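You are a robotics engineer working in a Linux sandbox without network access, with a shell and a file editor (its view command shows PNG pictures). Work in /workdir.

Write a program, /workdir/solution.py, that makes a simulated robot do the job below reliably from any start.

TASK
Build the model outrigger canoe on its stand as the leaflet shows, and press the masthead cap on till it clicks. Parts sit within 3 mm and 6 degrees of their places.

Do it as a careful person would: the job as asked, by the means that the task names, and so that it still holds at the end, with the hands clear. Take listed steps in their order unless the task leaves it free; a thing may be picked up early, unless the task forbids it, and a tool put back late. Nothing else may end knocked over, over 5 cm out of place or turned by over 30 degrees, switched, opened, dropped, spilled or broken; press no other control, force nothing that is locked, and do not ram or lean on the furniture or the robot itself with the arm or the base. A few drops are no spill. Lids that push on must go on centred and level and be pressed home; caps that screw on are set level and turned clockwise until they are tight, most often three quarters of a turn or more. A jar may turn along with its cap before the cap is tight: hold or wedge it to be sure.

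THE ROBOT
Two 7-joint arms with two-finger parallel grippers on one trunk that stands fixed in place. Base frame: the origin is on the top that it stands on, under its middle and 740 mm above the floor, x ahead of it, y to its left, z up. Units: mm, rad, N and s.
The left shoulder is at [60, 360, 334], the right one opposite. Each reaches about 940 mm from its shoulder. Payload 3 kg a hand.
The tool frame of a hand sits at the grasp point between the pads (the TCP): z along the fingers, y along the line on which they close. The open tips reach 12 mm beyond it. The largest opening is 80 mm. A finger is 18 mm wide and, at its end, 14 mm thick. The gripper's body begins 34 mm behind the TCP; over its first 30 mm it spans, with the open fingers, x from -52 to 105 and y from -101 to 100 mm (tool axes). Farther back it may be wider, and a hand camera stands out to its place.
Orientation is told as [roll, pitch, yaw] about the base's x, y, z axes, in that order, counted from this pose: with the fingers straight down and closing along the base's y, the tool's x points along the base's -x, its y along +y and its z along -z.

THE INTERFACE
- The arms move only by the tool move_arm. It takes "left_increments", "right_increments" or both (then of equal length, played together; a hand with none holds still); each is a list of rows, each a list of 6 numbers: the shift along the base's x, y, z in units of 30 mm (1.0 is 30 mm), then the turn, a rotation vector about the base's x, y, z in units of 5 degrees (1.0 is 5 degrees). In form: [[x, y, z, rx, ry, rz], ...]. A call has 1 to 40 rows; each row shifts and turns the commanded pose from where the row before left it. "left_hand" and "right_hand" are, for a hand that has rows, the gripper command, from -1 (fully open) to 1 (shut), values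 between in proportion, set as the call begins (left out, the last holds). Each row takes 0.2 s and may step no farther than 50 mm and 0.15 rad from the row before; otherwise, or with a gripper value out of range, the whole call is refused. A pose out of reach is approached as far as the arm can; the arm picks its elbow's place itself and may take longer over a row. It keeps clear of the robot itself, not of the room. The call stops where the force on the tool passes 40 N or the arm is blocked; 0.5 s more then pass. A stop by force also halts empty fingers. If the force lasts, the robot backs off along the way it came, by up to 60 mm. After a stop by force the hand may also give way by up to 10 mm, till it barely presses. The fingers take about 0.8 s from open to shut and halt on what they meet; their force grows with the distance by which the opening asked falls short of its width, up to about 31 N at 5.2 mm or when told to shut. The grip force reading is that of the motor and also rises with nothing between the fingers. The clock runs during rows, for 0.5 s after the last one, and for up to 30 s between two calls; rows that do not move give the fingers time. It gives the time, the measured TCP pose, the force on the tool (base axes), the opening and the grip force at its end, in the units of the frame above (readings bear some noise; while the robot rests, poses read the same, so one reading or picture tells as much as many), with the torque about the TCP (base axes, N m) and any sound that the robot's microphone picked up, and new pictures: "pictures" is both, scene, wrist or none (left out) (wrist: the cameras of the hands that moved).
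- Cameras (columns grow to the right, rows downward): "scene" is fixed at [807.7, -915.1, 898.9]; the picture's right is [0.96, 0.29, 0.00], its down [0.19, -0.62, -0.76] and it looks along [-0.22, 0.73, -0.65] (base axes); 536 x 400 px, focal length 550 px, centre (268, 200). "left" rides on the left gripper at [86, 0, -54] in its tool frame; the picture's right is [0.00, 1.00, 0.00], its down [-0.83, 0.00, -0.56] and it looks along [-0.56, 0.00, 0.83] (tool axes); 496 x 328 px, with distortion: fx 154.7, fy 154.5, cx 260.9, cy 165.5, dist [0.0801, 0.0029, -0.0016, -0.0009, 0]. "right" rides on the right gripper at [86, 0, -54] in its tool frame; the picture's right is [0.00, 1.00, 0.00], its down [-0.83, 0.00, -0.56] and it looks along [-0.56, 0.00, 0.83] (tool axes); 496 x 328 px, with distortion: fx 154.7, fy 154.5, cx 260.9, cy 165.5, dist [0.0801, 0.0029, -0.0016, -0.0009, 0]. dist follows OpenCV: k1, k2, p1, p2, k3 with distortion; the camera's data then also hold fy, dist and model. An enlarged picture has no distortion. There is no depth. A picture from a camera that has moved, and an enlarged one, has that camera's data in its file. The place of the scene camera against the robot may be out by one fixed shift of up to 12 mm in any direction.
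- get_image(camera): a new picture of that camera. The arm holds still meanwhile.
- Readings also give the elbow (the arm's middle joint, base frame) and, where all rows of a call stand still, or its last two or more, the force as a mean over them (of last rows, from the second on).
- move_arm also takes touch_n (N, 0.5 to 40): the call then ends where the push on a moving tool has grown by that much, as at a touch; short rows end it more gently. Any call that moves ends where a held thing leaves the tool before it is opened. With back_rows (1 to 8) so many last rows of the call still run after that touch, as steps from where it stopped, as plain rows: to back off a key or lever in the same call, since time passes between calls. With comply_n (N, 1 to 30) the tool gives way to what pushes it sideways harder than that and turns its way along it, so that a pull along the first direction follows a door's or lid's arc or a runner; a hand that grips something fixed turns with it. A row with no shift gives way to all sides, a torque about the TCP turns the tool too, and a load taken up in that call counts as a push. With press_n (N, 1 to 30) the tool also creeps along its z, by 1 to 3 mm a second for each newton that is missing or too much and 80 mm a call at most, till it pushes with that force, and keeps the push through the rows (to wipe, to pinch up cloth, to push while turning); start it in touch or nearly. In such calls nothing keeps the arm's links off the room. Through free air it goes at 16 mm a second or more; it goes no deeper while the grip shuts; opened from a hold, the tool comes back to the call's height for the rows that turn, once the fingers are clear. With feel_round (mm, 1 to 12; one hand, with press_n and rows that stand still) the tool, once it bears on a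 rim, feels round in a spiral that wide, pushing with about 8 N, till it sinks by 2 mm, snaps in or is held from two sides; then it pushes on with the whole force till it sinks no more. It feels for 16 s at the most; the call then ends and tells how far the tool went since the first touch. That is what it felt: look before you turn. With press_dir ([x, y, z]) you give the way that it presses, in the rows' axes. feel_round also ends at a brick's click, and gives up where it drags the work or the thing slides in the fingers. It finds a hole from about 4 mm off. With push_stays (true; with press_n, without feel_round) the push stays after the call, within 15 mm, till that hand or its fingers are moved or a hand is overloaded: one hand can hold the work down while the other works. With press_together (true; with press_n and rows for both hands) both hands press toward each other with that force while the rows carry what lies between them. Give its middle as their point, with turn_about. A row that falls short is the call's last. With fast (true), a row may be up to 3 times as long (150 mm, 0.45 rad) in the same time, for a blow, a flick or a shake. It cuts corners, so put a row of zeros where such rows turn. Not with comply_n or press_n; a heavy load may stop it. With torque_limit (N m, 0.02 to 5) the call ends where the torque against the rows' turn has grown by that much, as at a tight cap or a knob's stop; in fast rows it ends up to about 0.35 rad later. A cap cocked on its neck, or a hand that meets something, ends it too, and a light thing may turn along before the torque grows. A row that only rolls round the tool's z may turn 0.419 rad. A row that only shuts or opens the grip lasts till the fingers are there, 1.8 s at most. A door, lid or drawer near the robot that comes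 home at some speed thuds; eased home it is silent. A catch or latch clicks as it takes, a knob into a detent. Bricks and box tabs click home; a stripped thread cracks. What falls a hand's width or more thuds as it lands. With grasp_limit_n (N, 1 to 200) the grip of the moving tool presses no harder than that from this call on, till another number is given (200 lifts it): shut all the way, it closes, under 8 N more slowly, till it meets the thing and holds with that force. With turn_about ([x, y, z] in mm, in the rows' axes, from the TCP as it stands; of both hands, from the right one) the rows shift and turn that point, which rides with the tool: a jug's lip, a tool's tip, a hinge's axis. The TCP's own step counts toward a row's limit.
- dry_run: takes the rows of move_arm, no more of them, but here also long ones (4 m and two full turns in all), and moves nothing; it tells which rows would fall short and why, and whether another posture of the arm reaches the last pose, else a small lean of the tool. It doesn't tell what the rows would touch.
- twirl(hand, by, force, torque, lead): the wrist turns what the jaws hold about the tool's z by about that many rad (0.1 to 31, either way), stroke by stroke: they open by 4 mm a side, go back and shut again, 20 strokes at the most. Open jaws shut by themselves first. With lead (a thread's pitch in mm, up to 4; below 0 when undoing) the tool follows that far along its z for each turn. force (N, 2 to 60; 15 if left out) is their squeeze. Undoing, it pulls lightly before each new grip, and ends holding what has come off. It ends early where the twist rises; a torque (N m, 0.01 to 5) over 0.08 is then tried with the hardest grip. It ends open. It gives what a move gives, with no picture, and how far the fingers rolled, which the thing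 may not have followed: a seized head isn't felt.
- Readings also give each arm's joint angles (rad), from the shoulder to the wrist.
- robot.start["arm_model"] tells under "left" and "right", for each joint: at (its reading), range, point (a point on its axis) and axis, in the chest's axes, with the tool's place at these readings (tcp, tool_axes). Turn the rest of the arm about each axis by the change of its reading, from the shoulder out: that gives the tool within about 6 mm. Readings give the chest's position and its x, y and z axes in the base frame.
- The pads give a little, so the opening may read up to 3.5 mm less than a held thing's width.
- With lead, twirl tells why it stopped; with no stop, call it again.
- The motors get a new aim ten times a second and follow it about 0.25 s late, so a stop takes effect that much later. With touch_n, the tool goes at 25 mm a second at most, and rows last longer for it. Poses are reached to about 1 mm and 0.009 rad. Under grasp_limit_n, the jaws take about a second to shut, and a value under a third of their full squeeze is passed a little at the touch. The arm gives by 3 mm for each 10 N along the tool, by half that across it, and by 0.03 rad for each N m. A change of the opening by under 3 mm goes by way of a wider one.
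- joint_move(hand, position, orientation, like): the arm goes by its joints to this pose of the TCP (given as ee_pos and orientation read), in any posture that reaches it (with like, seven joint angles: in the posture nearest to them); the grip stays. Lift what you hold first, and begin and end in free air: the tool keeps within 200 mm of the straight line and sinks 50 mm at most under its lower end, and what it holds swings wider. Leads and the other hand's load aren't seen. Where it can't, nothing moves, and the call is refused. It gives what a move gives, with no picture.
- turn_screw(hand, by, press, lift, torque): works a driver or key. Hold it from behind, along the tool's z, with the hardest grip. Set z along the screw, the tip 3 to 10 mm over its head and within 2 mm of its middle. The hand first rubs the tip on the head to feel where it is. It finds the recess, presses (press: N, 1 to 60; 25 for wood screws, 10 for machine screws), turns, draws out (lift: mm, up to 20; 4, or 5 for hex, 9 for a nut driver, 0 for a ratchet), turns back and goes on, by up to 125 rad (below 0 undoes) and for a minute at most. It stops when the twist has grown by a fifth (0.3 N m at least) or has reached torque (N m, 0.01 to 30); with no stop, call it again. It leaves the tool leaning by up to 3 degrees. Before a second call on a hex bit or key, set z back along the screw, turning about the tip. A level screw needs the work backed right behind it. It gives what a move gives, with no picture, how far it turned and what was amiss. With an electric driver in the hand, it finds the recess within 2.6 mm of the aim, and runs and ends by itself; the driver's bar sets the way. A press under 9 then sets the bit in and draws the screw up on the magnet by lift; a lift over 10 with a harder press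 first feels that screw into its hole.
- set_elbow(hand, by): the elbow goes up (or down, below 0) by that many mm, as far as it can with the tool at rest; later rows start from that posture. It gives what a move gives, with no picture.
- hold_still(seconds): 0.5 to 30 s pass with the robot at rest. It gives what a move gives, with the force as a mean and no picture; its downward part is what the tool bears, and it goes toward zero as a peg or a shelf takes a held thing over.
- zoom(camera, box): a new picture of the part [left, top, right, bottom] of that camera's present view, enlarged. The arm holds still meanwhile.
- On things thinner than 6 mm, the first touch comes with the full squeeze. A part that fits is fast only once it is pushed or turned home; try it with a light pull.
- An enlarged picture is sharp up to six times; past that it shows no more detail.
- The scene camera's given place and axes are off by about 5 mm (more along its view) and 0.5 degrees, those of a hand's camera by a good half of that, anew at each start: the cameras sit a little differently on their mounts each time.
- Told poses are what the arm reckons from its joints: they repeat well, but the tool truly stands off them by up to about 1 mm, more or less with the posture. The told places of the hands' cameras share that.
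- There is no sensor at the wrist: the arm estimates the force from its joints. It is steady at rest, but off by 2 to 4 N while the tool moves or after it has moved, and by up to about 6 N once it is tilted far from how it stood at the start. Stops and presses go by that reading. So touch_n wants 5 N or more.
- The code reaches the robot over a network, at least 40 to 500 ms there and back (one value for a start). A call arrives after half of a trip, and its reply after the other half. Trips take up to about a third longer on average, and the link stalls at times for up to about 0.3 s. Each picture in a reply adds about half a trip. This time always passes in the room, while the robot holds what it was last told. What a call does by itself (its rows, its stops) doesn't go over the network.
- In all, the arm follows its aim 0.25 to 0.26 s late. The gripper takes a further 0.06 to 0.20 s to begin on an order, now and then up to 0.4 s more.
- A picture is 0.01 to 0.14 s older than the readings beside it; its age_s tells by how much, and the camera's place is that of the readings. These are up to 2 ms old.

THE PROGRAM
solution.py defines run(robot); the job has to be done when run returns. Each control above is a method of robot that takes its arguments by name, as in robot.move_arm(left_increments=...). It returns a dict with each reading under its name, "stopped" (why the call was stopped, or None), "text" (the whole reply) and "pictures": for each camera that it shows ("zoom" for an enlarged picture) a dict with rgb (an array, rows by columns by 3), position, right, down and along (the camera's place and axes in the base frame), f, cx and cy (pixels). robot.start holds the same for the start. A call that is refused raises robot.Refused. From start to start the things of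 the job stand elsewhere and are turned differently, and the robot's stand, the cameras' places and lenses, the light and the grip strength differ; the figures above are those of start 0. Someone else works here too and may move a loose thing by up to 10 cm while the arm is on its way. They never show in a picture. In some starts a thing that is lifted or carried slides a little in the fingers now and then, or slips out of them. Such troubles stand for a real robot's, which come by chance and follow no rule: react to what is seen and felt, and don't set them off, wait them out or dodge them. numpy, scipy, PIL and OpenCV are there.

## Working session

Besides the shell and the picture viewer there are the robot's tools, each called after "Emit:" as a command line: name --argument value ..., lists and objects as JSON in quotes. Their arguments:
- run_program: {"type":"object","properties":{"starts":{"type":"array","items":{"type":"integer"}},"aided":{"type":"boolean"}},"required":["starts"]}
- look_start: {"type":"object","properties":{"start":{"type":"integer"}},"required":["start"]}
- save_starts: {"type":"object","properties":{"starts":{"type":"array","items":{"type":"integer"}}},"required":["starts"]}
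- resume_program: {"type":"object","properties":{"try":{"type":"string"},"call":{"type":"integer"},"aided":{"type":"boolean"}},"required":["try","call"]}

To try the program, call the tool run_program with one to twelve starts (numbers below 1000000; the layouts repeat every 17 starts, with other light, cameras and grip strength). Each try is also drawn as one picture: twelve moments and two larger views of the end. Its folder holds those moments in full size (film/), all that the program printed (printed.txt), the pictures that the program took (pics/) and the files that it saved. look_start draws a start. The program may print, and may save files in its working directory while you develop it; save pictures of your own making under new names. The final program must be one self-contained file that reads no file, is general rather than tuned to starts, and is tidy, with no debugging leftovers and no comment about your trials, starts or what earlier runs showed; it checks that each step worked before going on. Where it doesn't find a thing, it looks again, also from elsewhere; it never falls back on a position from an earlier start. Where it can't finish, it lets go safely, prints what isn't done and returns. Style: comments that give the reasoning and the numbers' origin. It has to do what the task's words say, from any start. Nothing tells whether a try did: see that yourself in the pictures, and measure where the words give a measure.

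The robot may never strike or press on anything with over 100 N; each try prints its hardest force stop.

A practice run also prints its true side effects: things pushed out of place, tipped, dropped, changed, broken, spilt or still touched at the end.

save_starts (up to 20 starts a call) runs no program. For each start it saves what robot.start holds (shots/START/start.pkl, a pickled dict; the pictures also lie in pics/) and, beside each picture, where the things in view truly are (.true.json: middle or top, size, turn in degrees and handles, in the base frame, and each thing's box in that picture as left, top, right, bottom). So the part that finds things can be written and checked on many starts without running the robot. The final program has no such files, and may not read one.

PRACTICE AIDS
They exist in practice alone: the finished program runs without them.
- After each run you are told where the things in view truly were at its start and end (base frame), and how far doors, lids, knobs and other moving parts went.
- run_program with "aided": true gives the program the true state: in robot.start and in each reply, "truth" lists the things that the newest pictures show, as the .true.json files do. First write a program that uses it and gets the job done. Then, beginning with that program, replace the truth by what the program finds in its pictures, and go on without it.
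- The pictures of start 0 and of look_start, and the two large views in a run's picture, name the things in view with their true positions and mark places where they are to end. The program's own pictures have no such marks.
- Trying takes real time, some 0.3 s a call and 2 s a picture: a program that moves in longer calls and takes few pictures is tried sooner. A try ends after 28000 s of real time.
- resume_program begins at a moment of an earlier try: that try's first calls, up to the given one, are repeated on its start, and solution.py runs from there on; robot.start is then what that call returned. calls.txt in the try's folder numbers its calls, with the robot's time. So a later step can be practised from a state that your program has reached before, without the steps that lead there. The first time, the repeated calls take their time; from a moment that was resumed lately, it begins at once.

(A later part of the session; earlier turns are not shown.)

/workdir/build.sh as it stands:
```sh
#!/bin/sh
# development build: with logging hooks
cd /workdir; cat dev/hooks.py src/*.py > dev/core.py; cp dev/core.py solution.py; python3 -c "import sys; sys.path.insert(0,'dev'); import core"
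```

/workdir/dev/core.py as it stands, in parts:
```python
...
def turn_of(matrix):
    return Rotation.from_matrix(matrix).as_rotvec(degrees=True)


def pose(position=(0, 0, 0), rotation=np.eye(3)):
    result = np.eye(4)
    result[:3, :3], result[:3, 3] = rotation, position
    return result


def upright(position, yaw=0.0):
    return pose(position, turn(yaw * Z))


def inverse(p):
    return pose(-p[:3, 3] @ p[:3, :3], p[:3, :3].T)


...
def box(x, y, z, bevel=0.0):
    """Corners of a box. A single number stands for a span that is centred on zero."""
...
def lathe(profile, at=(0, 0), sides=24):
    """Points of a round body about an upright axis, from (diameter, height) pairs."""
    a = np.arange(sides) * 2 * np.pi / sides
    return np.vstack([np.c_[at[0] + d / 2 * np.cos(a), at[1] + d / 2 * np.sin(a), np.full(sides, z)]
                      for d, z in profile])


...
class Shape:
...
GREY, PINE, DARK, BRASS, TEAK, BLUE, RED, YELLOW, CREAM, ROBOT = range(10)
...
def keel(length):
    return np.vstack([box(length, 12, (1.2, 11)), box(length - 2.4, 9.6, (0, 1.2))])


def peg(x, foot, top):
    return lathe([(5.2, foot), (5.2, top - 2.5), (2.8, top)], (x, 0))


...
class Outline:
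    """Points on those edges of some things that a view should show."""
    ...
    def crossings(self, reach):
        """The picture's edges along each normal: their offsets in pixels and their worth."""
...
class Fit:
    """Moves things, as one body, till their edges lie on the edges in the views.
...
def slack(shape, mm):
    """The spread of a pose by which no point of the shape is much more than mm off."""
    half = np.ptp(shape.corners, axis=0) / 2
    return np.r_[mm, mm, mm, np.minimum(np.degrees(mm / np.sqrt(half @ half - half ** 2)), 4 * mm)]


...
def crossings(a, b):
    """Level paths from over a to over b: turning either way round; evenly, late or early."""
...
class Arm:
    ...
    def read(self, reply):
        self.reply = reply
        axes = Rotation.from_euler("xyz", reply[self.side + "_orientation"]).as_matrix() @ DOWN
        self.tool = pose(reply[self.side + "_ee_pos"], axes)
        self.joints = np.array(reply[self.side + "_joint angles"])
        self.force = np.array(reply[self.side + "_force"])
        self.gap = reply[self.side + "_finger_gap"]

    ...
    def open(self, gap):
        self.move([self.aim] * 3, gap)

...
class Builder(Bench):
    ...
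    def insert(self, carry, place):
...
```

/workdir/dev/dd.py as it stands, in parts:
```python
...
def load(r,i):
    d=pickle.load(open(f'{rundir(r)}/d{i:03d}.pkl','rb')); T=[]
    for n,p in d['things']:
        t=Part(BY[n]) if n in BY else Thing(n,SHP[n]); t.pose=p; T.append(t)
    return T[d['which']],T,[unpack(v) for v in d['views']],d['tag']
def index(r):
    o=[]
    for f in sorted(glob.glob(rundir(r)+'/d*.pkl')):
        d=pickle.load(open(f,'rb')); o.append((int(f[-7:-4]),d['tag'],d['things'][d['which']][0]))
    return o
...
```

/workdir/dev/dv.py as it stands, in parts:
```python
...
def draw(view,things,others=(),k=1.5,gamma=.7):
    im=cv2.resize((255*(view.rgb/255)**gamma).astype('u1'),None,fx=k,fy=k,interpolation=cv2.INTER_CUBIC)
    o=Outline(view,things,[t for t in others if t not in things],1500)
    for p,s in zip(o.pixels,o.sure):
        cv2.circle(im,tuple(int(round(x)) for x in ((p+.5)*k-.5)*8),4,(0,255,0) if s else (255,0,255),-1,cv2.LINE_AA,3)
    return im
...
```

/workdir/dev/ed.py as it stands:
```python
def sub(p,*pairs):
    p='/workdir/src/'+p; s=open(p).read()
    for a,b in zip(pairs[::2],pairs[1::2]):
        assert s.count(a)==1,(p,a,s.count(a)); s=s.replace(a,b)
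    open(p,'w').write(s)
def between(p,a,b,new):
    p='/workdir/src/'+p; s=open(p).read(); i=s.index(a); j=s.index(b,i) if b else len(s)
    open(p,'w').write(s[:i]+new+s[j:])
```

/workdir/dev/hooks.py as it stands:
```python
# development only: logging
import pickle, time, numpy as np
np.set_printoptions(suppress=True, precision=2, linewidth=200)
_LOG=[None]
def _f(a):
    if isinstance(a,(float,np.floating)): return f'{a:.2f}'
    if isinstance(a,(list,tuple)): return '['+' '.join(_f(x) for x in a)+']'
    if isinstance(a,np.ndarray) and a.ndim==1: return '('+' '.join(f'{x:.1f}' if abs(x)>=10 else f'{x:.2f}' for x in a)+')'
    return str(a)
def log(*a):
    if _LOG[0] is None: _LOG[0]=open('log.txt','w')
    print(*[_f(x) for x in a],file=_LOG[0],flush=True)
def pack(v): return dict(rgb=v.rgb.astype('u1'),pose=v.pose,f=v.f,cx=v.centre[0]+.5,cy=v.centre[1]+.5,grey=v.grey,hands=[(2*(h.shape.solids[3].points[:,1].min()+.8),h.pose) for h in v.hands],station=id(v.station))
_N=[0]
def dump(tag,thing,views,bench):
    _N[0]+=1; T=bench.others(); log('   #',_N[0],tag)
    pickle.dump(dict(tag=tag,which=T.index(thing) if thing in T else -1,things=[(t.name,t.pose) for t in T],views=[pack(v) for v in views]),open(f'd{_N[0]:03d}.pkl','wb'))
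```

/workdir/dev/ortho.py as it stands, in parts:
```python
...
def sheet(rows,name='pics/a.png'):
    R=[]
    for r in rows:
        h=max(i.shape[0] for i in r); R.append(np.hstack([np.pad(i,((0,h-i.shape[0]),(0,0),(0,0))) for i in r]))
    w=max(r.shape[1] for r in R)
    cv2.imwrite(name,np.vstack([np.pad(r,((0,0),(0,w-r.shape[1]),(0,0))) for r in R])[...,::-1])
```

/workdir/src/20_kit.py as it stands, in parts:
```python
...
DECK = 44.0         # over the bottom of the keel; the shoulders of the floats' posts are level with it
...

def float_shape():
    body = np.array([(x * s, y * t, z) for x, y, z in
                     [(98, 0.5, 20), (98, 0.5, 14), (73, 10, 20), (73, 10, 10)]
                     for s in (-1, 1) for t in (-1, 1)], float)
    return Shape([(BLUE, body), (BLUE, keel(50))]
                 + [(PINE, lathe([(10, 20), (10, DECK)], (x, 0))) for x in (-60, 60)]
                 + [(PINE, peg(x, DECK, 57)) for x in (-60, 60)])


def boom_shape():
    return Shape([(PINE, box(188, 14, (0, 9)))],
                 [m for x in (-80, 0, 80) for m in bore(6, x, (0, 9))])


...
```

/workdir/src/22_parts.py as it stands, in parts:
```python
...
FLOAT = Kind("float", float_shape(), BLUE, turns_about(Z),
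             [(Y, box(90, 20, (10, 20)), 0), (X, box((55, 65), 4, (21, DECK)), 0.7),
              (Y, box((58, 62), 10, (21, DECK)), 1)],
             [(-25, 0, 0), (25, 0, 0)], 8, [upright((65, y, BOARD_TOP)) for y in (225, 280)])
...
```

```bash
cd /workdir && cat src/60_bench.py dev/dd.py dev/world.py dev/ed.py dev/dv.py /tmp/t3.py
```

```text
# ----------------------------------------------------------------------------------------------
# The bench: both arms, and where everything is.
# ----------------------------------------------------------------------------------------------

FLAT = np.array([1, 1, 0.01, 0.01, 0.01, 0.25])     # spread of a big thing that lies flat, per mm
SEEN = 0.65     # fits to the thing itself score 0.8 and more, fits to other edges about 0.2 to 0.5


class Bench:
    def __init__(self, robot):
        self.arms = [Arm(robot, side) for side in ("left", "right")]
        self.board, self.stand = Thing("board", BOARD), Thing("stand", STAND)
        self.leaflet = Thing("leaflet", LEAFLET)
        # Big parts come first: once they are known, their paints no longer mislead.
        self.parts = [Part(kind) for kind in (SAIL, HULL, FLOAT, FLOAT, MAST, BOOM, BOOM, RUDDER,
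                                              BLOCK, TILLER, SEAT, CAP)]

    def others(self, *left_out):
        return [thing for thing in (self.board, self.stand, self.leaflet, *self.parts)
                if thing.pose is not None and thing not in left_out]

    def by_nearness(self, point):
        return sorted(self.arms, key=lambda arm: np.linalg.norm(arm.chain.points[0] - point)
                      - 60 * (not arm.is_parked))

    # Moving about. Only one arm is out at a time, so the two never meet.

    def go(self, arm, target, gap=Arm.OPEN):
        way = route(arm.chain, arm.joints, arm.aim, target, Relief(self.others()), HAND_SKIN)
        if way is None:
            return False
        for other in self.arms:
            if other is not arm:
                self.park(other)
        up, across, _ = way
        if np.linalg.norm(up[-1] - arm.aim) > 1:
            arm.travel(up)
        arm.travel(across, line(across[-1], target, 20), gap=gap)
        return True

    def park(self, arm):
        if not arm.is_parked:
            if not self.go(arm, arm.parking):
                arm.travel(line(arm.aim, shifted(arm.aim, (arm.parking - arm.aim)[2, 3] * Z)))
            arm.straighten()

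    # The first look round.

    def survey(self):
        for arm in self.arms:
            arm.travel(line(arm.aim, shifted(arm.aim, (arm.parking - arm.aim)[2, 3] * Z)))
            arm.travel(line(arm.aim, arm.parking), gap=Arm.OPEN)
            arm.straighten()
        wide = [arm.look() for arm in self.arms]
        self.board.pose = find_board(wide)
        self.stand.pose = self.board.pose @ STAND_ON_BOARD
        bare = [[(x, y, BOARD_TOP) for x in range(-150, 151, 10)]
                for y in range(-340, 341, 10) if abs(y) > 110]
        for arm, view in zip(self.arms, wide):
            colours, inside = from_above(view, view.rgb, apply(self.board.pose, bare))
            arm.grey = view.grey = np.median(colours[inside], 0)
        Fit([self.board, self.stand], wide, [], 8 * FLAT)
        views = []
        for arm in self.arms:
            views += self.calibrate(arm)
            self.park(arm)
        views += [view for arm in self.arms for view in self.tiles(arm)]
        Fit([self.board], views[:8], [self.stand], 0.5 * FLAT, search=False)
        self.find_leaflet([arm.look() for arm in self.arms])
        for kind in dict.fromkeys(part.kind for part in self.parts):
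            for part, home in zip([p for p in self.parts if p.kind is kind], kind.homes):
                if choose(part, [self.board.pose @ home], Evidence(views, self.others(part)), 1.5) < SEEN:
                    part.pose = None
        for part in self.parts:
            if part.pose is None:
                self.guess(part, views)
        return views

    def tiles(self, arm):
        """Four pictures of the arm's half of the board and of the table round it."""
        return [arm.look(self.board.pose[:3, 3] + box(x, np.multiply(y, arm.outward), 0))
                for x in ((-330, -50), (-80, 200)) for y in ((-20, 290), (250, 560))]

    def find_leaflet(self, views):
        evidence = Evidence(views, self.others())
        spot = self.board.pose[:3, 3] - 300 * X     # it stands between the board and the robot
        self.leaflet.pose = evidence.lay(LEAFLET, np.eye(3), spot)
        for mm in (15, 4):
            fit = Fit([self.leaflet], views, self.others(), mm * FLAT)
        log("leaflet", self.leaflet.middle, turn_of(self.leaflet.pose[:3, :3]), fit.score)

    def calibrate(self, arm):
        """Finds how the camera truly sits on its hand, from four views of the stand.

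        The stand lies level at a known height, which gives the camera's height and tilt; turning
        the hand gives its offset, and shifting the hand gives its turn."""
        views, tools, fits = [], [], []
        for yaw in (30, -30, -90, -150):
            axes = turn(yaw * arm.outward * Z) @ DOWN
            # 235 mm keeps the fingertips over the sail, wherever that may be.
            tool = pose(self.stand.pose[:3, 3] * (1, 1, 0) + 30 * axes[:, 0] + 235 * Z, axes)
            if not views:
                arm.travel(line(arm.aim, shifted(tool, 100 * Z)))
            arm.travel(line(arm.aim, tool))
            views.append(arm.look(around(self.stand.corners, 15)))
            tools.append(arm.tool)
            both = [self.stand, self.board]
            Fit(both, views[-1:], [], (6, 6, 4, 0.4, 0.4, 1.5), self.stand.pose)
            fit = Fit(both[:1], views[-1:], both, (3, 3, 3, 1, 1, 1), self.stand.pose, search=False)
            if fit.score > 0.5:
                fits.append((arm.tool, inverse(views[-1].pose) @ self.stand.pose,
                             fit.covariance + np.diag([Fit.ARM_ERROR] * 3 + [0.06] * 3) ** 2))
        if len(fits) < 3:
            raise Trouble(f"the {arm.side} camera does not make out the stand")
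        level = upright((*self.stand.pose[:2, 3], STAND_ON_BOARD[2, 3]),
                        turn_of(self.stand.pose[:3, :3])[2])

        def unpack(x):
            return arm.mount @ pose(x[:3], turn(x[3:6])), level @ upright((*x[6:8], 0), x[8])

        def misses(x):
            mount, stand = unpack(x)
            return np.concatenate([x[:6] / (3, 3, 6, 0.4, 0.4, 0.4)] + [
                np.linalg.solve(np.linalg.cholesky(covariance), difference(tool @ mount @ seen, stand))
                for tool, seen, covariance in fits])

        x = least_squares(misses, np.zeros(9), loss="soft_l1").x
        arm.mount, self.stand.pose = unpack(x)
        log("mount", x, self.stand.pose[:3, 3], len(fits))
        self.board.pose = self.stand.pose @ inverse(STAND_ON_BOARD)
        for view, tool in zip(views, tools):
            view.pose = tool @ arm.mount
        return views

    # Looking for one part.

    def leads(self, part, views):
        """Poses near which the views suggest the part, the likeliest first."""
        evidence, relief = Evidence(views, self.others(part)), Relief(self.others(part))
        spots = evidence.spots(part.kind, relief, self.board.pose[:2, 3] - (80, 0), (300, 620), 4)
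        matches = [ways_to_lie(part.kind, spot, evidence, relief)[0] for spot in spots]
        log("leads", part.name, [(worth, apply(where, part.shape.middle)) for worth, where in matches])
        return [where for worth, where in sorted(matches, key=lambda m: -m[0]) if worth > 0.05]

    def guess(self, part, views):
        """A first idea of where a loose part is, so that the arms keep clear of it."""
        part.pose = next(iter(self.leads(part, views)), None)

    def vantages(self, arm, thing):
        """Tool poses from which the camera sees a thing, the best first."""
        relief, others = Relief(self.others()), self.others(thing)
        points, normals, _ = thing.shape.skin(160)
        points, normals = apply(thing.pose, points), normals @ thing.pose[:3, :3].T
        options = []
        for yaw, far in itertools.product(range(0, 360, 30), (0, 50, 120, 200)):
            axes = turn(yaw * Z) @ DOWN
            # 25 degrees off plumb is well clear of the fingers, which begin at 50.
            distance = far + 140 + thing.shape.radius / 2
            eye = thing.middle + distance * (turn(25 * axes[:, 1]).T @ Z)
            tool = pose(eye - axes @ arm.mount[:3, 3], axes)
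            if relief.room(apply(tool, HAND_SKIN), TRAVEL_MARGIN) > 10:
                sights = (points - eye)[((points - eye) * normals).sum(1) < 0]
                fingers = Thing("fingers", fingers_shape(Arm.OPEN), tool)
                hidden = cast(others + [fingers], eye, unit(sights))[0] < np.linalg.norm(sights, axis=1) - 3
                options.append((3 * hidden.mean() + far / 150 + angle(axes[:, 0], arm.aim[:3, 0]) / 300, tool))
        return [tool for _, tool in sorted(options, key=lambda option: option[0])]

    def close_views(self, thing, margin, arm=None):
        """Two close pictures of a thing, from sides that are at least 60 degrees apart."""
        arm, views = arm or self.by_nearness(thing.middle)[0], []
        for _ in range(2):
            for tool in self.vantages(arm, thing):
                if (not views or angle(tool[:3, 0], arm.aim[:3, 0]) > 75) and self.go(arm, tool):
                    views.append(arm.look(around(thing.corners, margin)))
                    break
        return views

    def inspect(self, part):
        """Looks closely at where a part is thought to be. Tells whether it is there."""
        before = part.pose
        part.views = self.close_views(part, 22)
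        evidence, relief = Evidence(part.views, self.others(part)), Relief(self.others(part))
        spot = next(evidence.spots(part.kind, relief, part.middle[:2], (25, 25), 1))
        matches = ways_to_lie(part.kind, spot, evidence, relief)
        guesses = [where for worth, where in matches[:12] if worth > max(0.0, matches[0][0] - 0.2)]
        choose(part, [before] + guesses, evidence, 3)
        score = choose(part, [part.pose], evidence, 1.5)
        log("inspect", part.name, score, part.middle, part.pose[:3, 2], turn_of(part.pose[:3, :3]))
        dump("inspect", part, part.views, self)
        if score < SEEN:
            part.pose = before
        return score >= SEEN

    def sweeps(self, last_seen):
        """Sets of pictures in which to look for a part: from here, from afar, then from all round."""
        for arm in self.arms:
            if not arm.is_parked and last_seen is not None:
                self.go(arm, shifted(arm.aim, max(0, 240 - arm.aim[2, 3]) * Z))
                yield [arm.look(around(last_seen, 150) * (1, 1, 0))]
        for arm in self.arms:
            self.park(arm)
        yield [view for arm in self.arms for view in self.tiles(arm)]
        for arm in self.arms:
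            for x, y, yaw in ((60, 100, -150), (60, 400, -150), (-60, 200, 70)):
                place = self.board.pose[:3, 3] + (x, y * arm.outward, 330)
                if self.go(arm, pose(place, turn(yaw * arm.outward * Z) @ DOWN)):
                    yield self.tiles(arm)

    def locate(self, part):
        """Makes sure where a part is now, searching farther and farther if it has moved."""
        last_seen = None if part.pose is None else part.middle
        if last_seen is not None and self.inspect(part):
            return
        tried = []
        for views in self.sweeps(last_seen):
            for lead in self.leads(part, views)[:3]:
                part.pose = lead
                if sum(np.linalg.norm(part.middle - other) < 12 for other in tried) < 2:
                    tried.append(part.middle)
                    if self.inspect(part):
                        return
        part.pose = None
        raise Trouble(f"the {part.name} is nowhere to be seen")


exec(open('/workdir/dev/world.py').read())
BY={k.name:k for k in KN.values()}; SHP={'board':BOARD,'stand':STAND,'leaflet':LEAFLET}
def rundir(r): return sorted(glob.glob(f'/workdir/runs/*{r}'))[-1]
def load(r,i):
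    d=pickle.load(open(f'{rundir(r)}/d{i:03d}.pkl','rb')); T=[]
    for n,p in d['things']:
        t=Part(BY[n]) if n in BY else Thing(n,SHP[n]); t.pose=p; T.append(t)
    return T[d['which']],T,[unpack(v) for v in d['views']],d['tag']
def index(r):
    o=[]
    for f in sorted(glob.glob(rundir(r)+'/d*.pkl')):
        d=pickle.load(open(f,'rb')); o.append((int(f[-7:-4]),d['tag'],d['things'][d['which']][0]))
    return o
def show(r,ids,k=1.0,cols=3,all=False):
    ims=[]
    for i in ids:
        t,T,V,tag=load(r,i)
        for v in V:
            im=draw(v,T if all else [t],T,k); cv2.putText(im,f'{i} {tag} {t.name}',(3,12),0,.45,(255,255,255)); ims.append(im)
    sheet([ims[i:i+cols] for i in range(0,len(ims),cols)],'/workdir/pics/a.png')
if sys.argv[0].endswith('dd.py'):
    r=sys.argv[1]
    if len(sys.argv)==2: print(' '.join(f'{i}:{t}:{n}' for i,t,n in index(r)))
    else: show(r,[int(x) for x in sys.argv[2:] if x!='all'],all='all' in sys.argv)
exec(open('/workdir/dev/sv.py').read())
KN={'hull':HULL,'float':FLOAT,'boom':BOOM,'block':BLOCK,'seat':SEAT,'rudder':RUDDER,'tiller':TILLER,'mast':MAST,'sail':SAIL,'cap':CAP}
class FakeRobot:
    def __init__(s,n): s.start=pickle.load(open(f'/workdir/shots/{n}/start.pkl','rb'))
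def arms(n):
    A=[Arm(FakeRobot(n),s) for s in('left','right')]
    for a in A: a.aim=a.tool=a.parking; a.joints=a.chain.follow(np.array([-.09,-.7,-.1,2.61,-.07,1.23,-.14]),a.parking)
    return A
def world(n):
    T=lay.truths(n); B=[t for t in T if t['name']=='canoe work board'][0]['centre']
    board=Thing('board',BOARD,upright((B[0],B[1],0))); stand=Thing('stand',STAND,board.pose@STAND_ON_BOARD)
    L=[t for t in T if 'leaflet' in t['name']]; L=L[0] if L else dict(centre=[B[0]-296,B[1],0],yaw=90)
    leaf=Thing('leaflet',LEAFLET,upright((*L['centre'][:2],0),L['yaw']-90)@pose((96,0,0)))
    parts=[]; rel=Relief([board,stand])
    for t in T:
        k=KN.get(t['name'].split()[-1])
        if k in (None,SAIL,MAST,RUDDER,TILLER,BOOM): continue
        p=Part(k); R=turn(t['yaw']*Z)@(turn(t['tilt']*X) if t['tilt']>60 else np.eye(3))
        p.pose=pose(t['centre']-R@k.shape.middle,R)
        if 10<t['tilt']<60: p.pose=bedded(k.shape,p.pose,rel)
        else: p.pose=shifted(p.pose,-rel.room(np.vstack([p.corners,apply(p.pose,k.shape.skin(400)[0])]),0)*Z)
        parts.append(p)
    for k in (SAIL,MAST,RUDDER,TILLER,BOOM):
        for h in k.homes: p=Part(k); p.pose=board.pose@h; parts.append(p)
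    return [board,stand,leaf],parts
S=lambda x,z,yaw=0,y=0: upright((x,y,z),yaw)
ORDER=[(HULL,[S(0,0)]),(FLOAT,[S(0,0,0,80),S(0,0,0,-80)]),(BOOM,[S(60,44,90),S(-60,44,90)]),(SEAT,[S(-99,44)]),(BLOCK,[S(8,44)]),(RUDDER,[S(-153,44)]),(TILLER,[S(-153,64)]),(MAST,[S(8,44)]),(SAIL,[S(8,179)]),(CAP,[S(8,196)])]
def sub(p,*pairs):
    p='/workdir/src/'+p; s=open(p).read()
    for a,b in zip(pairs[::2],pairs[1::2]):
        assert s.count(a)==1,(p,a,s.count(a)); s=s.replace(a,b)
    open(p,'w').write(s)
def between(p,a,b,new):
    p='/workdir/src/'+p; s=open(p).read(); i=s.index(a); j=s.index(b,i) if b else len(s)
    open(p,'w').write(s[:i]+new+s[j:])
import sys; sys.path.insert(0,'/workdir/dev')
from core import *
import core, pickle, time, json, glob
from ortho import sheet
np.set_printoptions(suppress=True,precision=2,linewidth=170)
def draw(view,things,others=(),k=1.5,gamma=.7):
    im=cv2.resize((255*(view.rgb/255)**gamma).astype('u1'),None,fx=k,fy=k,interpolation=cv2.INTER_CUBIC)
    o=Outline(view,things,[t for t in others if t not in things],1500)
    for p,s in zip(o.pixels,o.sure):
        cv2.circle(im,tuple(int(round(x)) for x in ((p+.5)*k-.5)*8),4,(0,255,0) if s else (255,0,255),-1,cv2.LINE_AA,3)
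    return im
def yaw(p,a): return pose(p,turn(Z*a))
exec(open('/workdir/dev/world.py').read())
for n in map(int,sys.argv[1:]):
    fixed,parts=world(n); A=arms(n); print('== layout',n)
    for k,slots in ORDER:
        slots=list(slots)
        for p in sorted([p for p in parts if p.kind is k],key=lambda p:p.pose[2,2]):
            goals=np.concatenate([fixed[1].pose@s@k.twins for s in slots]); t=time.time()
            for a in sorted(A,key=lambda a:np.linalg.norm(a.chain.points[0]-p.middle)):
                pl=Plan(a,p,goals,fixed+[q for q in parts if q is not p])
                if pl.found: break
                print('   none',a.side,p.name)
            if time.time()-t>3: print('   time',time.time()-t)
            if pl.found: p.pose=pl.goal; slots.pop(pl.goal_index//len(k.twins))
            else: p.pose=goals[0]; slots.pop(0)
```

View /workdir/start0/pics/000_scene.png

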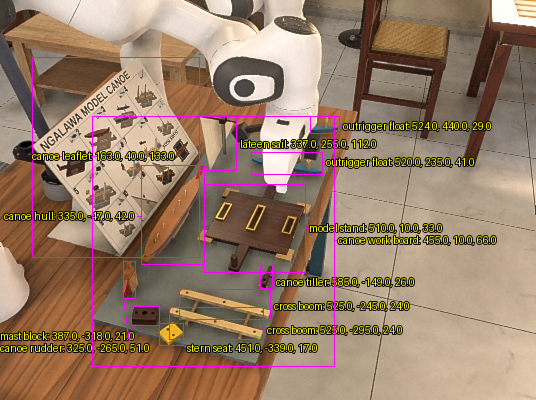

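```bash
cd /workdir && ls runs/013_start10 | head -100 | tr '\n' ' ' && python3 dev/dd.py _start10 && python3 dev/dd.py _start10 7 8 13 14 15 16 && cat dev/sv.py dev/ortho.py
```

```text
calls.txt d001.pkl d002.pkl d003.pkl d004.pkl d005.pkl d006.pkl d007.pkl d008.pkl d009.pkl d010.pkl d011.pkl d012.pkl d013.pkl d014.pkl d015.pkl d016.pkl d017.pkl d018.pkl d019.pkl d020.pkl d021.pkl d022.pkl d023.pkl d024.pkl d025.pkl d026.pkl d027.pkl d028.pkl d029.pkl d030.pkl d031.pkl d032.pkl d033.pkl d034.pkl d035.pkl d036.pkl d037.pkl d038.pkl d039.pkl d040.pkl d041.pkl d042.pkl d043.pkl d044.pkl d045.pkl d046.pkl d047.pkl d048.pkl d049.pkl d050.pkl d051.pkl d052.pkl d053.pkl d054.pkl d055.pkl d056.pkl d057.pkl d058.pkl d059.pkl d060.pkl d061.pkl d062.pkl d063.pkl d064.pkl d065.pkl d066.pkl d067.pkl d068.pkl d069.pkl d070.pkl d071.pkl d072.pkl d073.pkl d074.pkl d075.pkl d076.pkl film film.png log.txt pics printed.txt solution.py 1:inspect:hull 2:ready:hull 3:hand:hull 4:hand:hull 5:mate:stand 6:placed:hull 7:inspect:float 8:ready:float 9:hand:float 10:hand:float 11:hand:float 12:mate:stand 13:placed:float 14:inspect:float 15:ready:float 16:hand:float 17:hand:float 18:hand:float 19:mate:stand 20:placed:float 21:inspect:boom 22:ready:boom 23:hand:boom 24:hand:boom 25:mate:hull 26:placed:boom 27:inspect:boom 28:ready:boom 29:hand:boom 30:hand:boom 31:mate:hull 32:placed:boom 33:inspect:seat 34:ready:seat 35:inspect:seat 36:inspect:seat 37:ready:seat 38:hand:seat 39:hand:seat 40:mate:hull 41:placed:seat 42:inspect:mast block 43:ready:mast block 44:hand:mast block 45:hand:mast block 46:mate:hull 47:placed:mast block 48:inspect:rudder 49:ready:rudder 50:hand:rudder 51:hand:rudder 52:hand:rudder 53:mate:hull 54:placed:rudder 55:inspect:tiller 56:ready:tiller 57:hand:tiller 58:hand:tiller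 59:mate:rudder 60:placed:tiller 61:inspect:mast 62:ready:mast 63:hand:mast 64:hand:mast 65:mate:mast block 66:placed:mast 67:inspect:sail 68:ready:sail 69:hand:sail 70:hand:sail 71:hand:sail 72:mate:mast 73:hand:sail 74:mate:mast 75:hand:sail 76:mate:mast
exec(open('/workdir/dev/dv.py').read())
import hooks, lay
def _plog(*a): print(*[hooks._f(x) for x in a])
core.log=_plog
def unpack(d): return View(d,d['pose'],d['grey'],[Thing('f',fingers_shape(round(g)),p) for g,p in d['hands']],d['station'])
def survey(n):
    d=pickle.load(open(sorted(glob.glob(f'/workdir/runs/*_start{n}/survey.pkl'))[-1],'rb'))
    return [unpack(v) for v in d['views']],Thing('board',BOARD,d['stand']@inverse(STAND_ON_BOARD)),Thing('stand',STAND,d['stand']),d
KINDS=[HULL,SAIL,MAST,FLOAT,FLOAT,BOOM,BOOM,RUDDER,TILLER,BLOCK,SEAT,CAP]
import pickle,numpy as np,cv2
def proj(s,P):
    q=(P-s['position'])@np.array([s['right'],s['down'],s['along']]).T
    return q[...,:2]/q[...,2:]*s['f']+[s['cx']-.5,s['cy']-.5]
def ortho(s,o,a,b,ra,rb,sc,grid=10,gamma=.7):
    u=np.arange(ra[0]*sc,ra[1]*sc)/sc; v=np.arange(rb[0]*sc,rb[1]*sc)/sc
    P=np.array(o)+u[None,:,None]*np.array(a)+v[:,None,None]*np.array(b)
    m=proj(s,P).astype('f4'); im=cv2.remap(s['rgb'],m[...,0],m[...,1],cv2.INTER_CUBIC)
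    im=(255*(im/255.)**gamma).astype('u1')
    for i in range(-400,400,grid):
        x=int(round((i-ra[0])*sc)); y=int(round((i-rb[0])*sc))
        cv2.putText(im,str(i),(x-8,10),0,.35,(255,255,255)); cv2.putText(im,str(i),(0,y+3),0,.35,(255,255,255))
        for j in range(-400,400,grid):
            cv2.drawMarker(im,(x,int(round((j-rb[0])*sc))),(0,255,0),cv2.MARKER_CROSS,4)
    return im
def sheet(rows,name='pics/a.png'):
    R=[]
    for r in rows:
        h=max(i.shape[0] for i in r); R.append(np.hstack([np.pad(i,((0,h-i.shape[0]),(0,0),(0,0))) for i in r]))
    w=max(r.shape[1] for r in R)
    cv2.imwrite(name,np.vstack([np.pad(r,((0,0),(0,w-r.shape[1]),(0,0))) for r in R])[...,::-1])
```

View /workdir/pics/a.png

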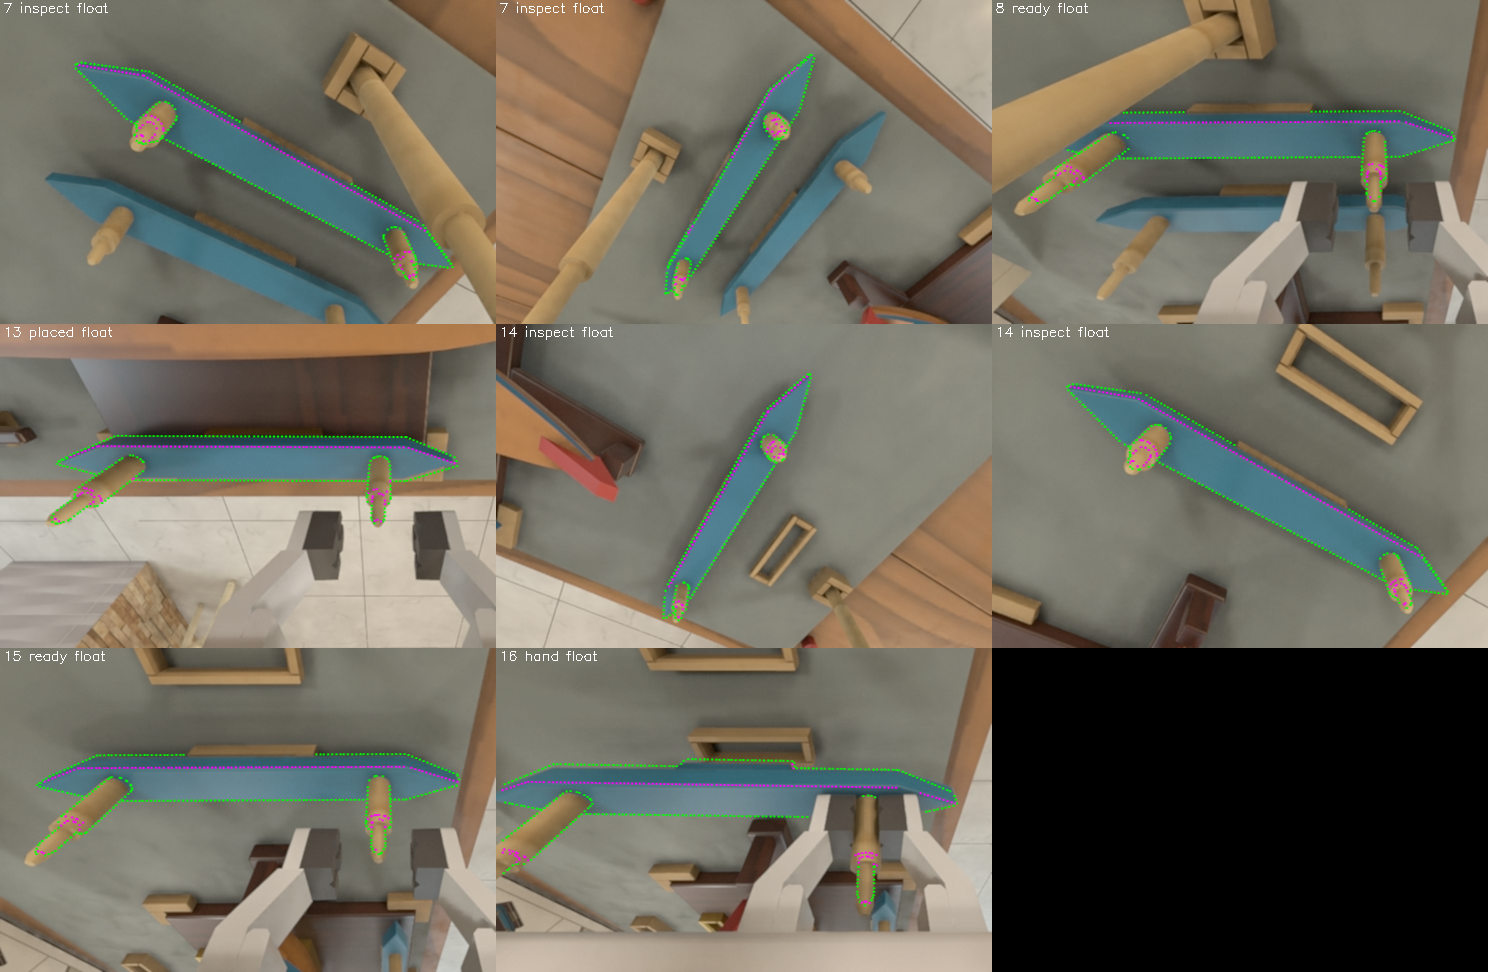

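```bash
cd /workdir && cat > dev/refit.py <<'EOF'
exec(open('/workdir/dev/dd.py').read().split("if sys.argv[0]")[0])
def soft(things,views,others,w=1.0):
    tot=0;n=0
    for v in views:
        o=Outline(v,things,[t for t in others if t not in things],900)
        if len(o.points)<5: continue
        off,wo=o.crossings(5)
        s=(np.minimum(wo/0.4,1)*np.exp(-.5*(off/w)**2)).max(1)
        k=np.where(o.sure,1,.3); tot+=(s*k).sum(); n+=k.sum()
    return tot/n
def descend(P,steps,score,rounds=3):
    best=score(P); print('start',best)
    for r in range(rounds):
        for k,st in steps.items():
            st=st/(1.6**r)
            for d in (st,-st):
                moved=False
                while True:
                    Q=dict(P); Q[k]=P[k]+d; s=score(Q)
                    if s>best+1e-4: best=s;P=Q;moved=True
                    else: break
                if moved: break
        print(r,round(best,3),{k:round(v,2) for k,v in P.items()},flush=True)
    return P
EOF
cat > /tmp/f1.py <<'EOF'
exec(open('/workdir/dev/refit.py').read())
sets=[]
for ids,z in (((7,8),12),((14,15),12),((13,),24),((20,),24)):
    V=[]
    for i in ids: t,T,v,_=load('_start10',i); V+=v
    print(ids,t.pose[:3,3],turn_of(t.pose[:3,:3]))
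    sets.append((t,T,V,upright((*t.pose[:2,3],z),turn_of(t.pose[:3,:3])[2])))
def shape(P):
    body=np.array([(x*s,y*t,z) for x,y,z in [(P['L'],P['e'],P['t2']),(P['L'],P['e'],P['b2']),(P['k'],P['w'],P['t']),(P['k2'],P['w2'],P['b'])] for s in(-1,1) for t in(-1,1)],float)
    return Shape([(BLUE,body),(BLUE,keel(50))]+[(PINE,lathe([(P['d'],P['t']),(P['d'],P['h'])],(x,0))) for x in(-60,60)]+[(PINE,peg(x,P['h'],P['p'])) for x in (-60,60)])
def score(P,refit=False):
    sh=shape(P); s=0
    for t,T,V,p in sets:
        t.shape=sh
        if refit: t.pose=p; f=Fit([t],V,T,(2,2,.05,.1,.1,1),p); print(t.pose[:3,3],f.score)
        s+=soft([t],V,T,1.3)*len(V)
    return s/8
P=dict(L=98,e=.5,t2=15,b2=10,k=73,k2=73,w=10,w2=10,t=15,b=7,d=10,h=44,p=57)
for _ in range(2):
    score(P,True)
    P=descend(P,dict(t=1,b=1,t2=1,b2=1,k=1,k2=1,w=.5,w2=.5,d=.4,h=1,p=.6,e=.4),score,2)
ims=[draw(v,[t],T,1.0) for t,T,V,p in sets for v in V]
sheet([ims[i:i+3] for i in range(0,len(ims),3)],'/workdir/pics/a.png')
EOF
time python3 /tmp/f1.py
```

```text
(7, 8) [619.79 238.8    7.55] [-2.76 -0.33  0.12]
(14, 15) [619.9  184.73   8.2 ] [-1.55 -0.23  0.03]
(13,) [689.54 -40.26  22.77] [ 0.26 -0.39 89.92]
(20,) [529.11 -40.71  21.64] [-0.42 -0.12 90.44]
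[619.75 239.46  12.01] 0.8590471148490906
[619.82 184.64  12.02] 0.828686535358429
[690.94 -41.08  24.01] 0.828723132610321
[530.09 -41.37  24.01] 0.8206952214241028
start 0.7205331260253379
0 0.76 {'L': 98, 'e': -0.3, 't2': 16.0, 'b2': 8.0, 'k': 72.0, 'k2': 72.0, 'w': 10, 'w2': 10, 't': 15, 'b': 7, 'd': 10, 'h': 43.0, 'p': 55.2}
1 0.772 {'L': 98, 'e': -0.3, 't2': 16.0, 'b2': 8.0, 'k': 72.0, 'k2': 72.0, 'w': 10, 'w2': 10, 't': 15.62, 'b': 7, 'd': 10, 'h': 42.38, 'p': 55.2}
[619.72 239.66  12.01] 0.8848773241043091
[619.77 184.87  12.02] 0.8776155710220337
[690.8  -40.98  24.01] 0.878506064414978
[529.89 -41.03  24.01] 0.8924975991249084
start 0.8033283522659876
0 0.803 {'L': 98, 'e': -0.3, 't2': 16.0, 'b2': 8.0, 'k': 72.0, 'k2': 71.0, 'w': 10, 'w2': 10, 't': 15.62, 'b': 7, 'd': 10, 'h': 42.38, 'p': 55.2}
1 0.808 {'L': 98, 'e': -0.3, 't2': 16.0, 'b2': 8.0, 'k': 72.0, 'k2': 71.62, 'w': 10, 'w2': 10, 't': 15.62, 'b': 7, 'd': 10, 'h': 43.0, 'p': 55.57}
real	0m9.137s
user	0m15.828s
sys	0m0.412s
```

View /workdir/pics/a.png

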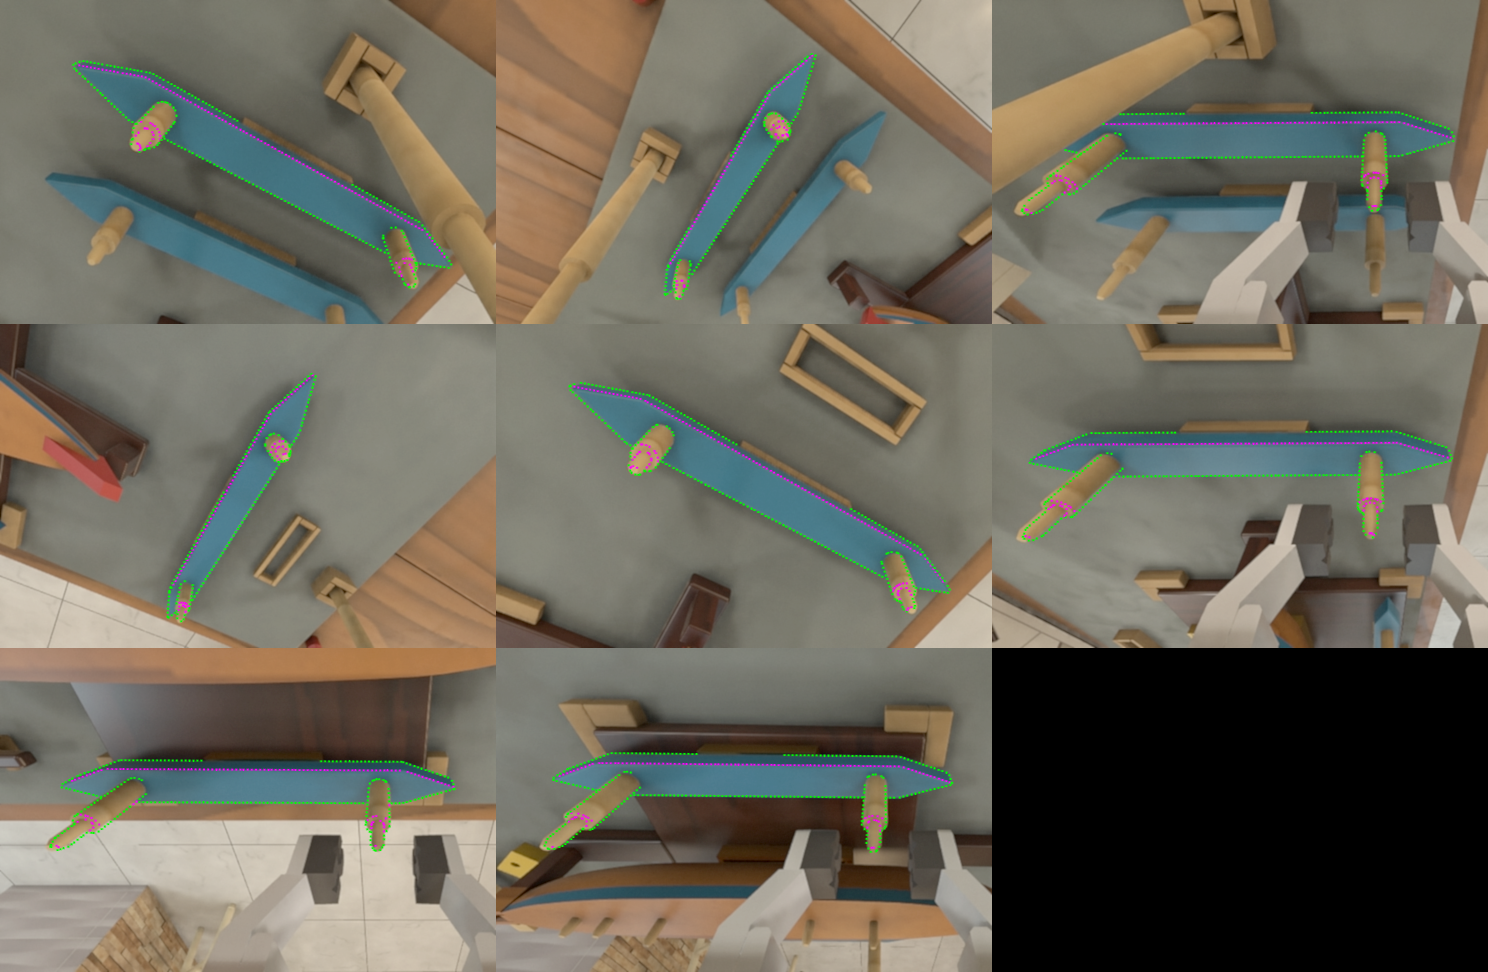

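```bash
cd /workdir && python3 - <<'EOF'
import sys; sys.path.insert(0,'dev')
from ed import *
between('20_kit.py','def float_shape','def boom_shape','''def float_shape():
    body = np.vstack([box(144, 20, (8, 16.7)), box(196, 0.6, (8.5, 16.7))])
    return Shape([(BLUE, body), (BLUE, keel(50))]
                 + [(PINE, lathe([(10, 16.7), (10, DECK)], (x, 0))) for x in (-60, 60)]
                 + [(PINE, peg(x, DECK, 57)) for x in (-60, 60)])


''')
sub('22_parts.py','box(90, 20, (10, 20))','box(90, 20, (8, 16.7))','4, (21, DECK)), 0.7','4, (18, DECK)), 0.7','10, (21, DECK)), 1','10, (18, DECK)), 1')
EOF
./build.sh; cat > /tmp/f2.py <<'EOF'
exec(open('/workdir/dev/refit.py').read())
for i,tag,n in index('_start10'):
    if tag not in('inspect','placed','ready'): continue
    t,T,V,_=load('_start10',i)
    f=Fit([t],V,T,slack(t.shape,2)); f=Fit([t],V,T,slack(t.shape,3),search=False)
    ref=T[1] if tag=='placed' else T[0]
    p=inverse(ref.pose)@t.pose
    print(i,tag,n,round(f.score,2),p[:3,3],p[:2,2]*57.3,np.sqrt(np.diag(f.covariance))[:3])
EOF
python3 /tmp/f2.py
```

```text
1 inspect hull 0.87 [-120.9   -59.47   12.07] [1.01 0.02] [0.4  0.36 0.61]
2 ready hull 0.97 [-120.13  -59.61   11.66] [ 0.   -0.42] [0.4  0.31 0.44]
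6 placed hull 0.96 [-0.65 -0.92 -0.46] [-0.48 -0.08] [0.45 0.29 0.45]
7 inspect float 0.97 [ 65.86 279.61  11.76] [-0.28  0.77] [0.27 0.21 0.56]
8 ready float 0.97 [ 65.18 279.74  11.62] [0.48 0.73] [0.2  0.28 0.4 ]
13 placed float 0.95 [ -0.33 -81.84  -0.44] [0.3  1.05] [0.23 0.3  0.45]
14 inspect float 0.96 [ 65.91 224.8   11.75] [-0.43  0.3 ] [0.18 0.16 0.41]
15 ready float 0.96 [ 65.38 224.71  11.54] [0.2  1.12] [0.19 0.3  0.38]
20 placed float 0.95 [-0.29 80.41 -0.09] [0.11 1.05] [0.22 0.32 0.46]
21 inspect boom 0.98 [  70.   -304.74   19.03] [-0.13  0.52] [0.32 0.24 0.47]
22 ready boom 0.97 [  69.7  -304.49   19.56] [0.19 0.7 ] [0.21 0.69 0.7 ]
26 placed boom 0.97 [61.38  0.75 44.77] [ 0.94 -0.23] [0.27 0.7  0.86]
27 inspect boom 0.98 [  69.86 -254.84   19.08] [-0.15  0.51] [0.31 0.24 0.46]
28 ready boom 0.97 [  69.61 -254.41   19.66] [0.11 0.91] [1.01 0.64 1.01]
32 placed boom 0.97 [-58.61   0.75  44.95] [ 0.88 -0.13] [1.34 0.69 0.94]
33 inspect seat 0.97 [  81.94 -203.63   11.44] [-0.03 -0.13] [0.17 0.17 0.41]
34 ready seat 0.09 [  82.18 -203.18   12.04] [-1.5  -2.39] [2.02 0.43 0.98]
35 inspect seat 0.03 [  81.27 -205.39   11.59] [0.8  0.98] [0.77 0.98 1.7 ]
36 inspect seat 0.98 [ -12.97 -182.06   11.57] [ 0.13 -0.01] [0.23 0.13 0.44]
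37 ready seat 0.94 [ -13.02 -181.49   20.84] [-0.21 -0.14] [0.17 0.04 0.19]
41 placed seat 0.93 [-97.83  -0.15  53.21] [-0.66  0.  ] [0.17 0.04 0.19]
42 inspect mast block 0.94 [-128.09 -354.73   11.49] [1.03 0.1 ] [0.13 0.21 0.38]
43 ready mast block 0.89 [-128.33 -353.93   11.15] [ 0.41 -0.49] [0.24 0.1  0.24]
47 placed mast block 0.97 [ 8.64  0.57 43.8 ] [-0.24  0.59] [0.28 0.09 0.24]
48 inspect rudder 0.93 [-129.5  -259.59   48.02] [-0.79 -0.08] [0.11 0.2  0.43]
49 ready rudder 0.92 [-130.18 -259.59   48.33] [-0.13 -0.84] [0.77 0.14 0.73]
54 placed rudder 0.93 [-152.06   -0.86   43.74] [-3.27 -0.03] [0.81 0.23 0.96]
55 inspect tiller 0.96 [ 130.09 -177.61   18.04] [ 0.   -0.14] [0.11 0.14 0.33]
56 ready tiller 0.84 [ 129.85 -176.31   18.55] [-0.45 -0.16] [0.85 0.11 0.32]
60 placed tiller 0.86 [-151.58   -0.98   63.96] [2.72 0.13] [0.76 0.18 0.3 ]
61 inspect mast 0.97 [ 70.81 331.83  11.38] [-0.09 -0.04] [0.19 0.32 0.54]
62 ready mast 0.95 [ 70.09 333.02  12.41] [-0.1  -0.12] [1.44 0.16 1.25]
66 placed mast 0.95 [ 9.3   1.33 44.67] [0.24 0.09] [1.4  0.16 1.37]
67 inspect sail 0.94 [-114.85  245.23  111.66] [-2.24 -4.59] [0.43 0.3  0.81]
68 ready sail 0.96 [-116.18  245.62  113.96] [-2.39 -4.83] [0.33 0.46 1.11]
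```

```bash
cd /workdir && python3 dev/dd.py _start10 1 6 25 31 40 46 53 54 all
```

```text
(no output)
```

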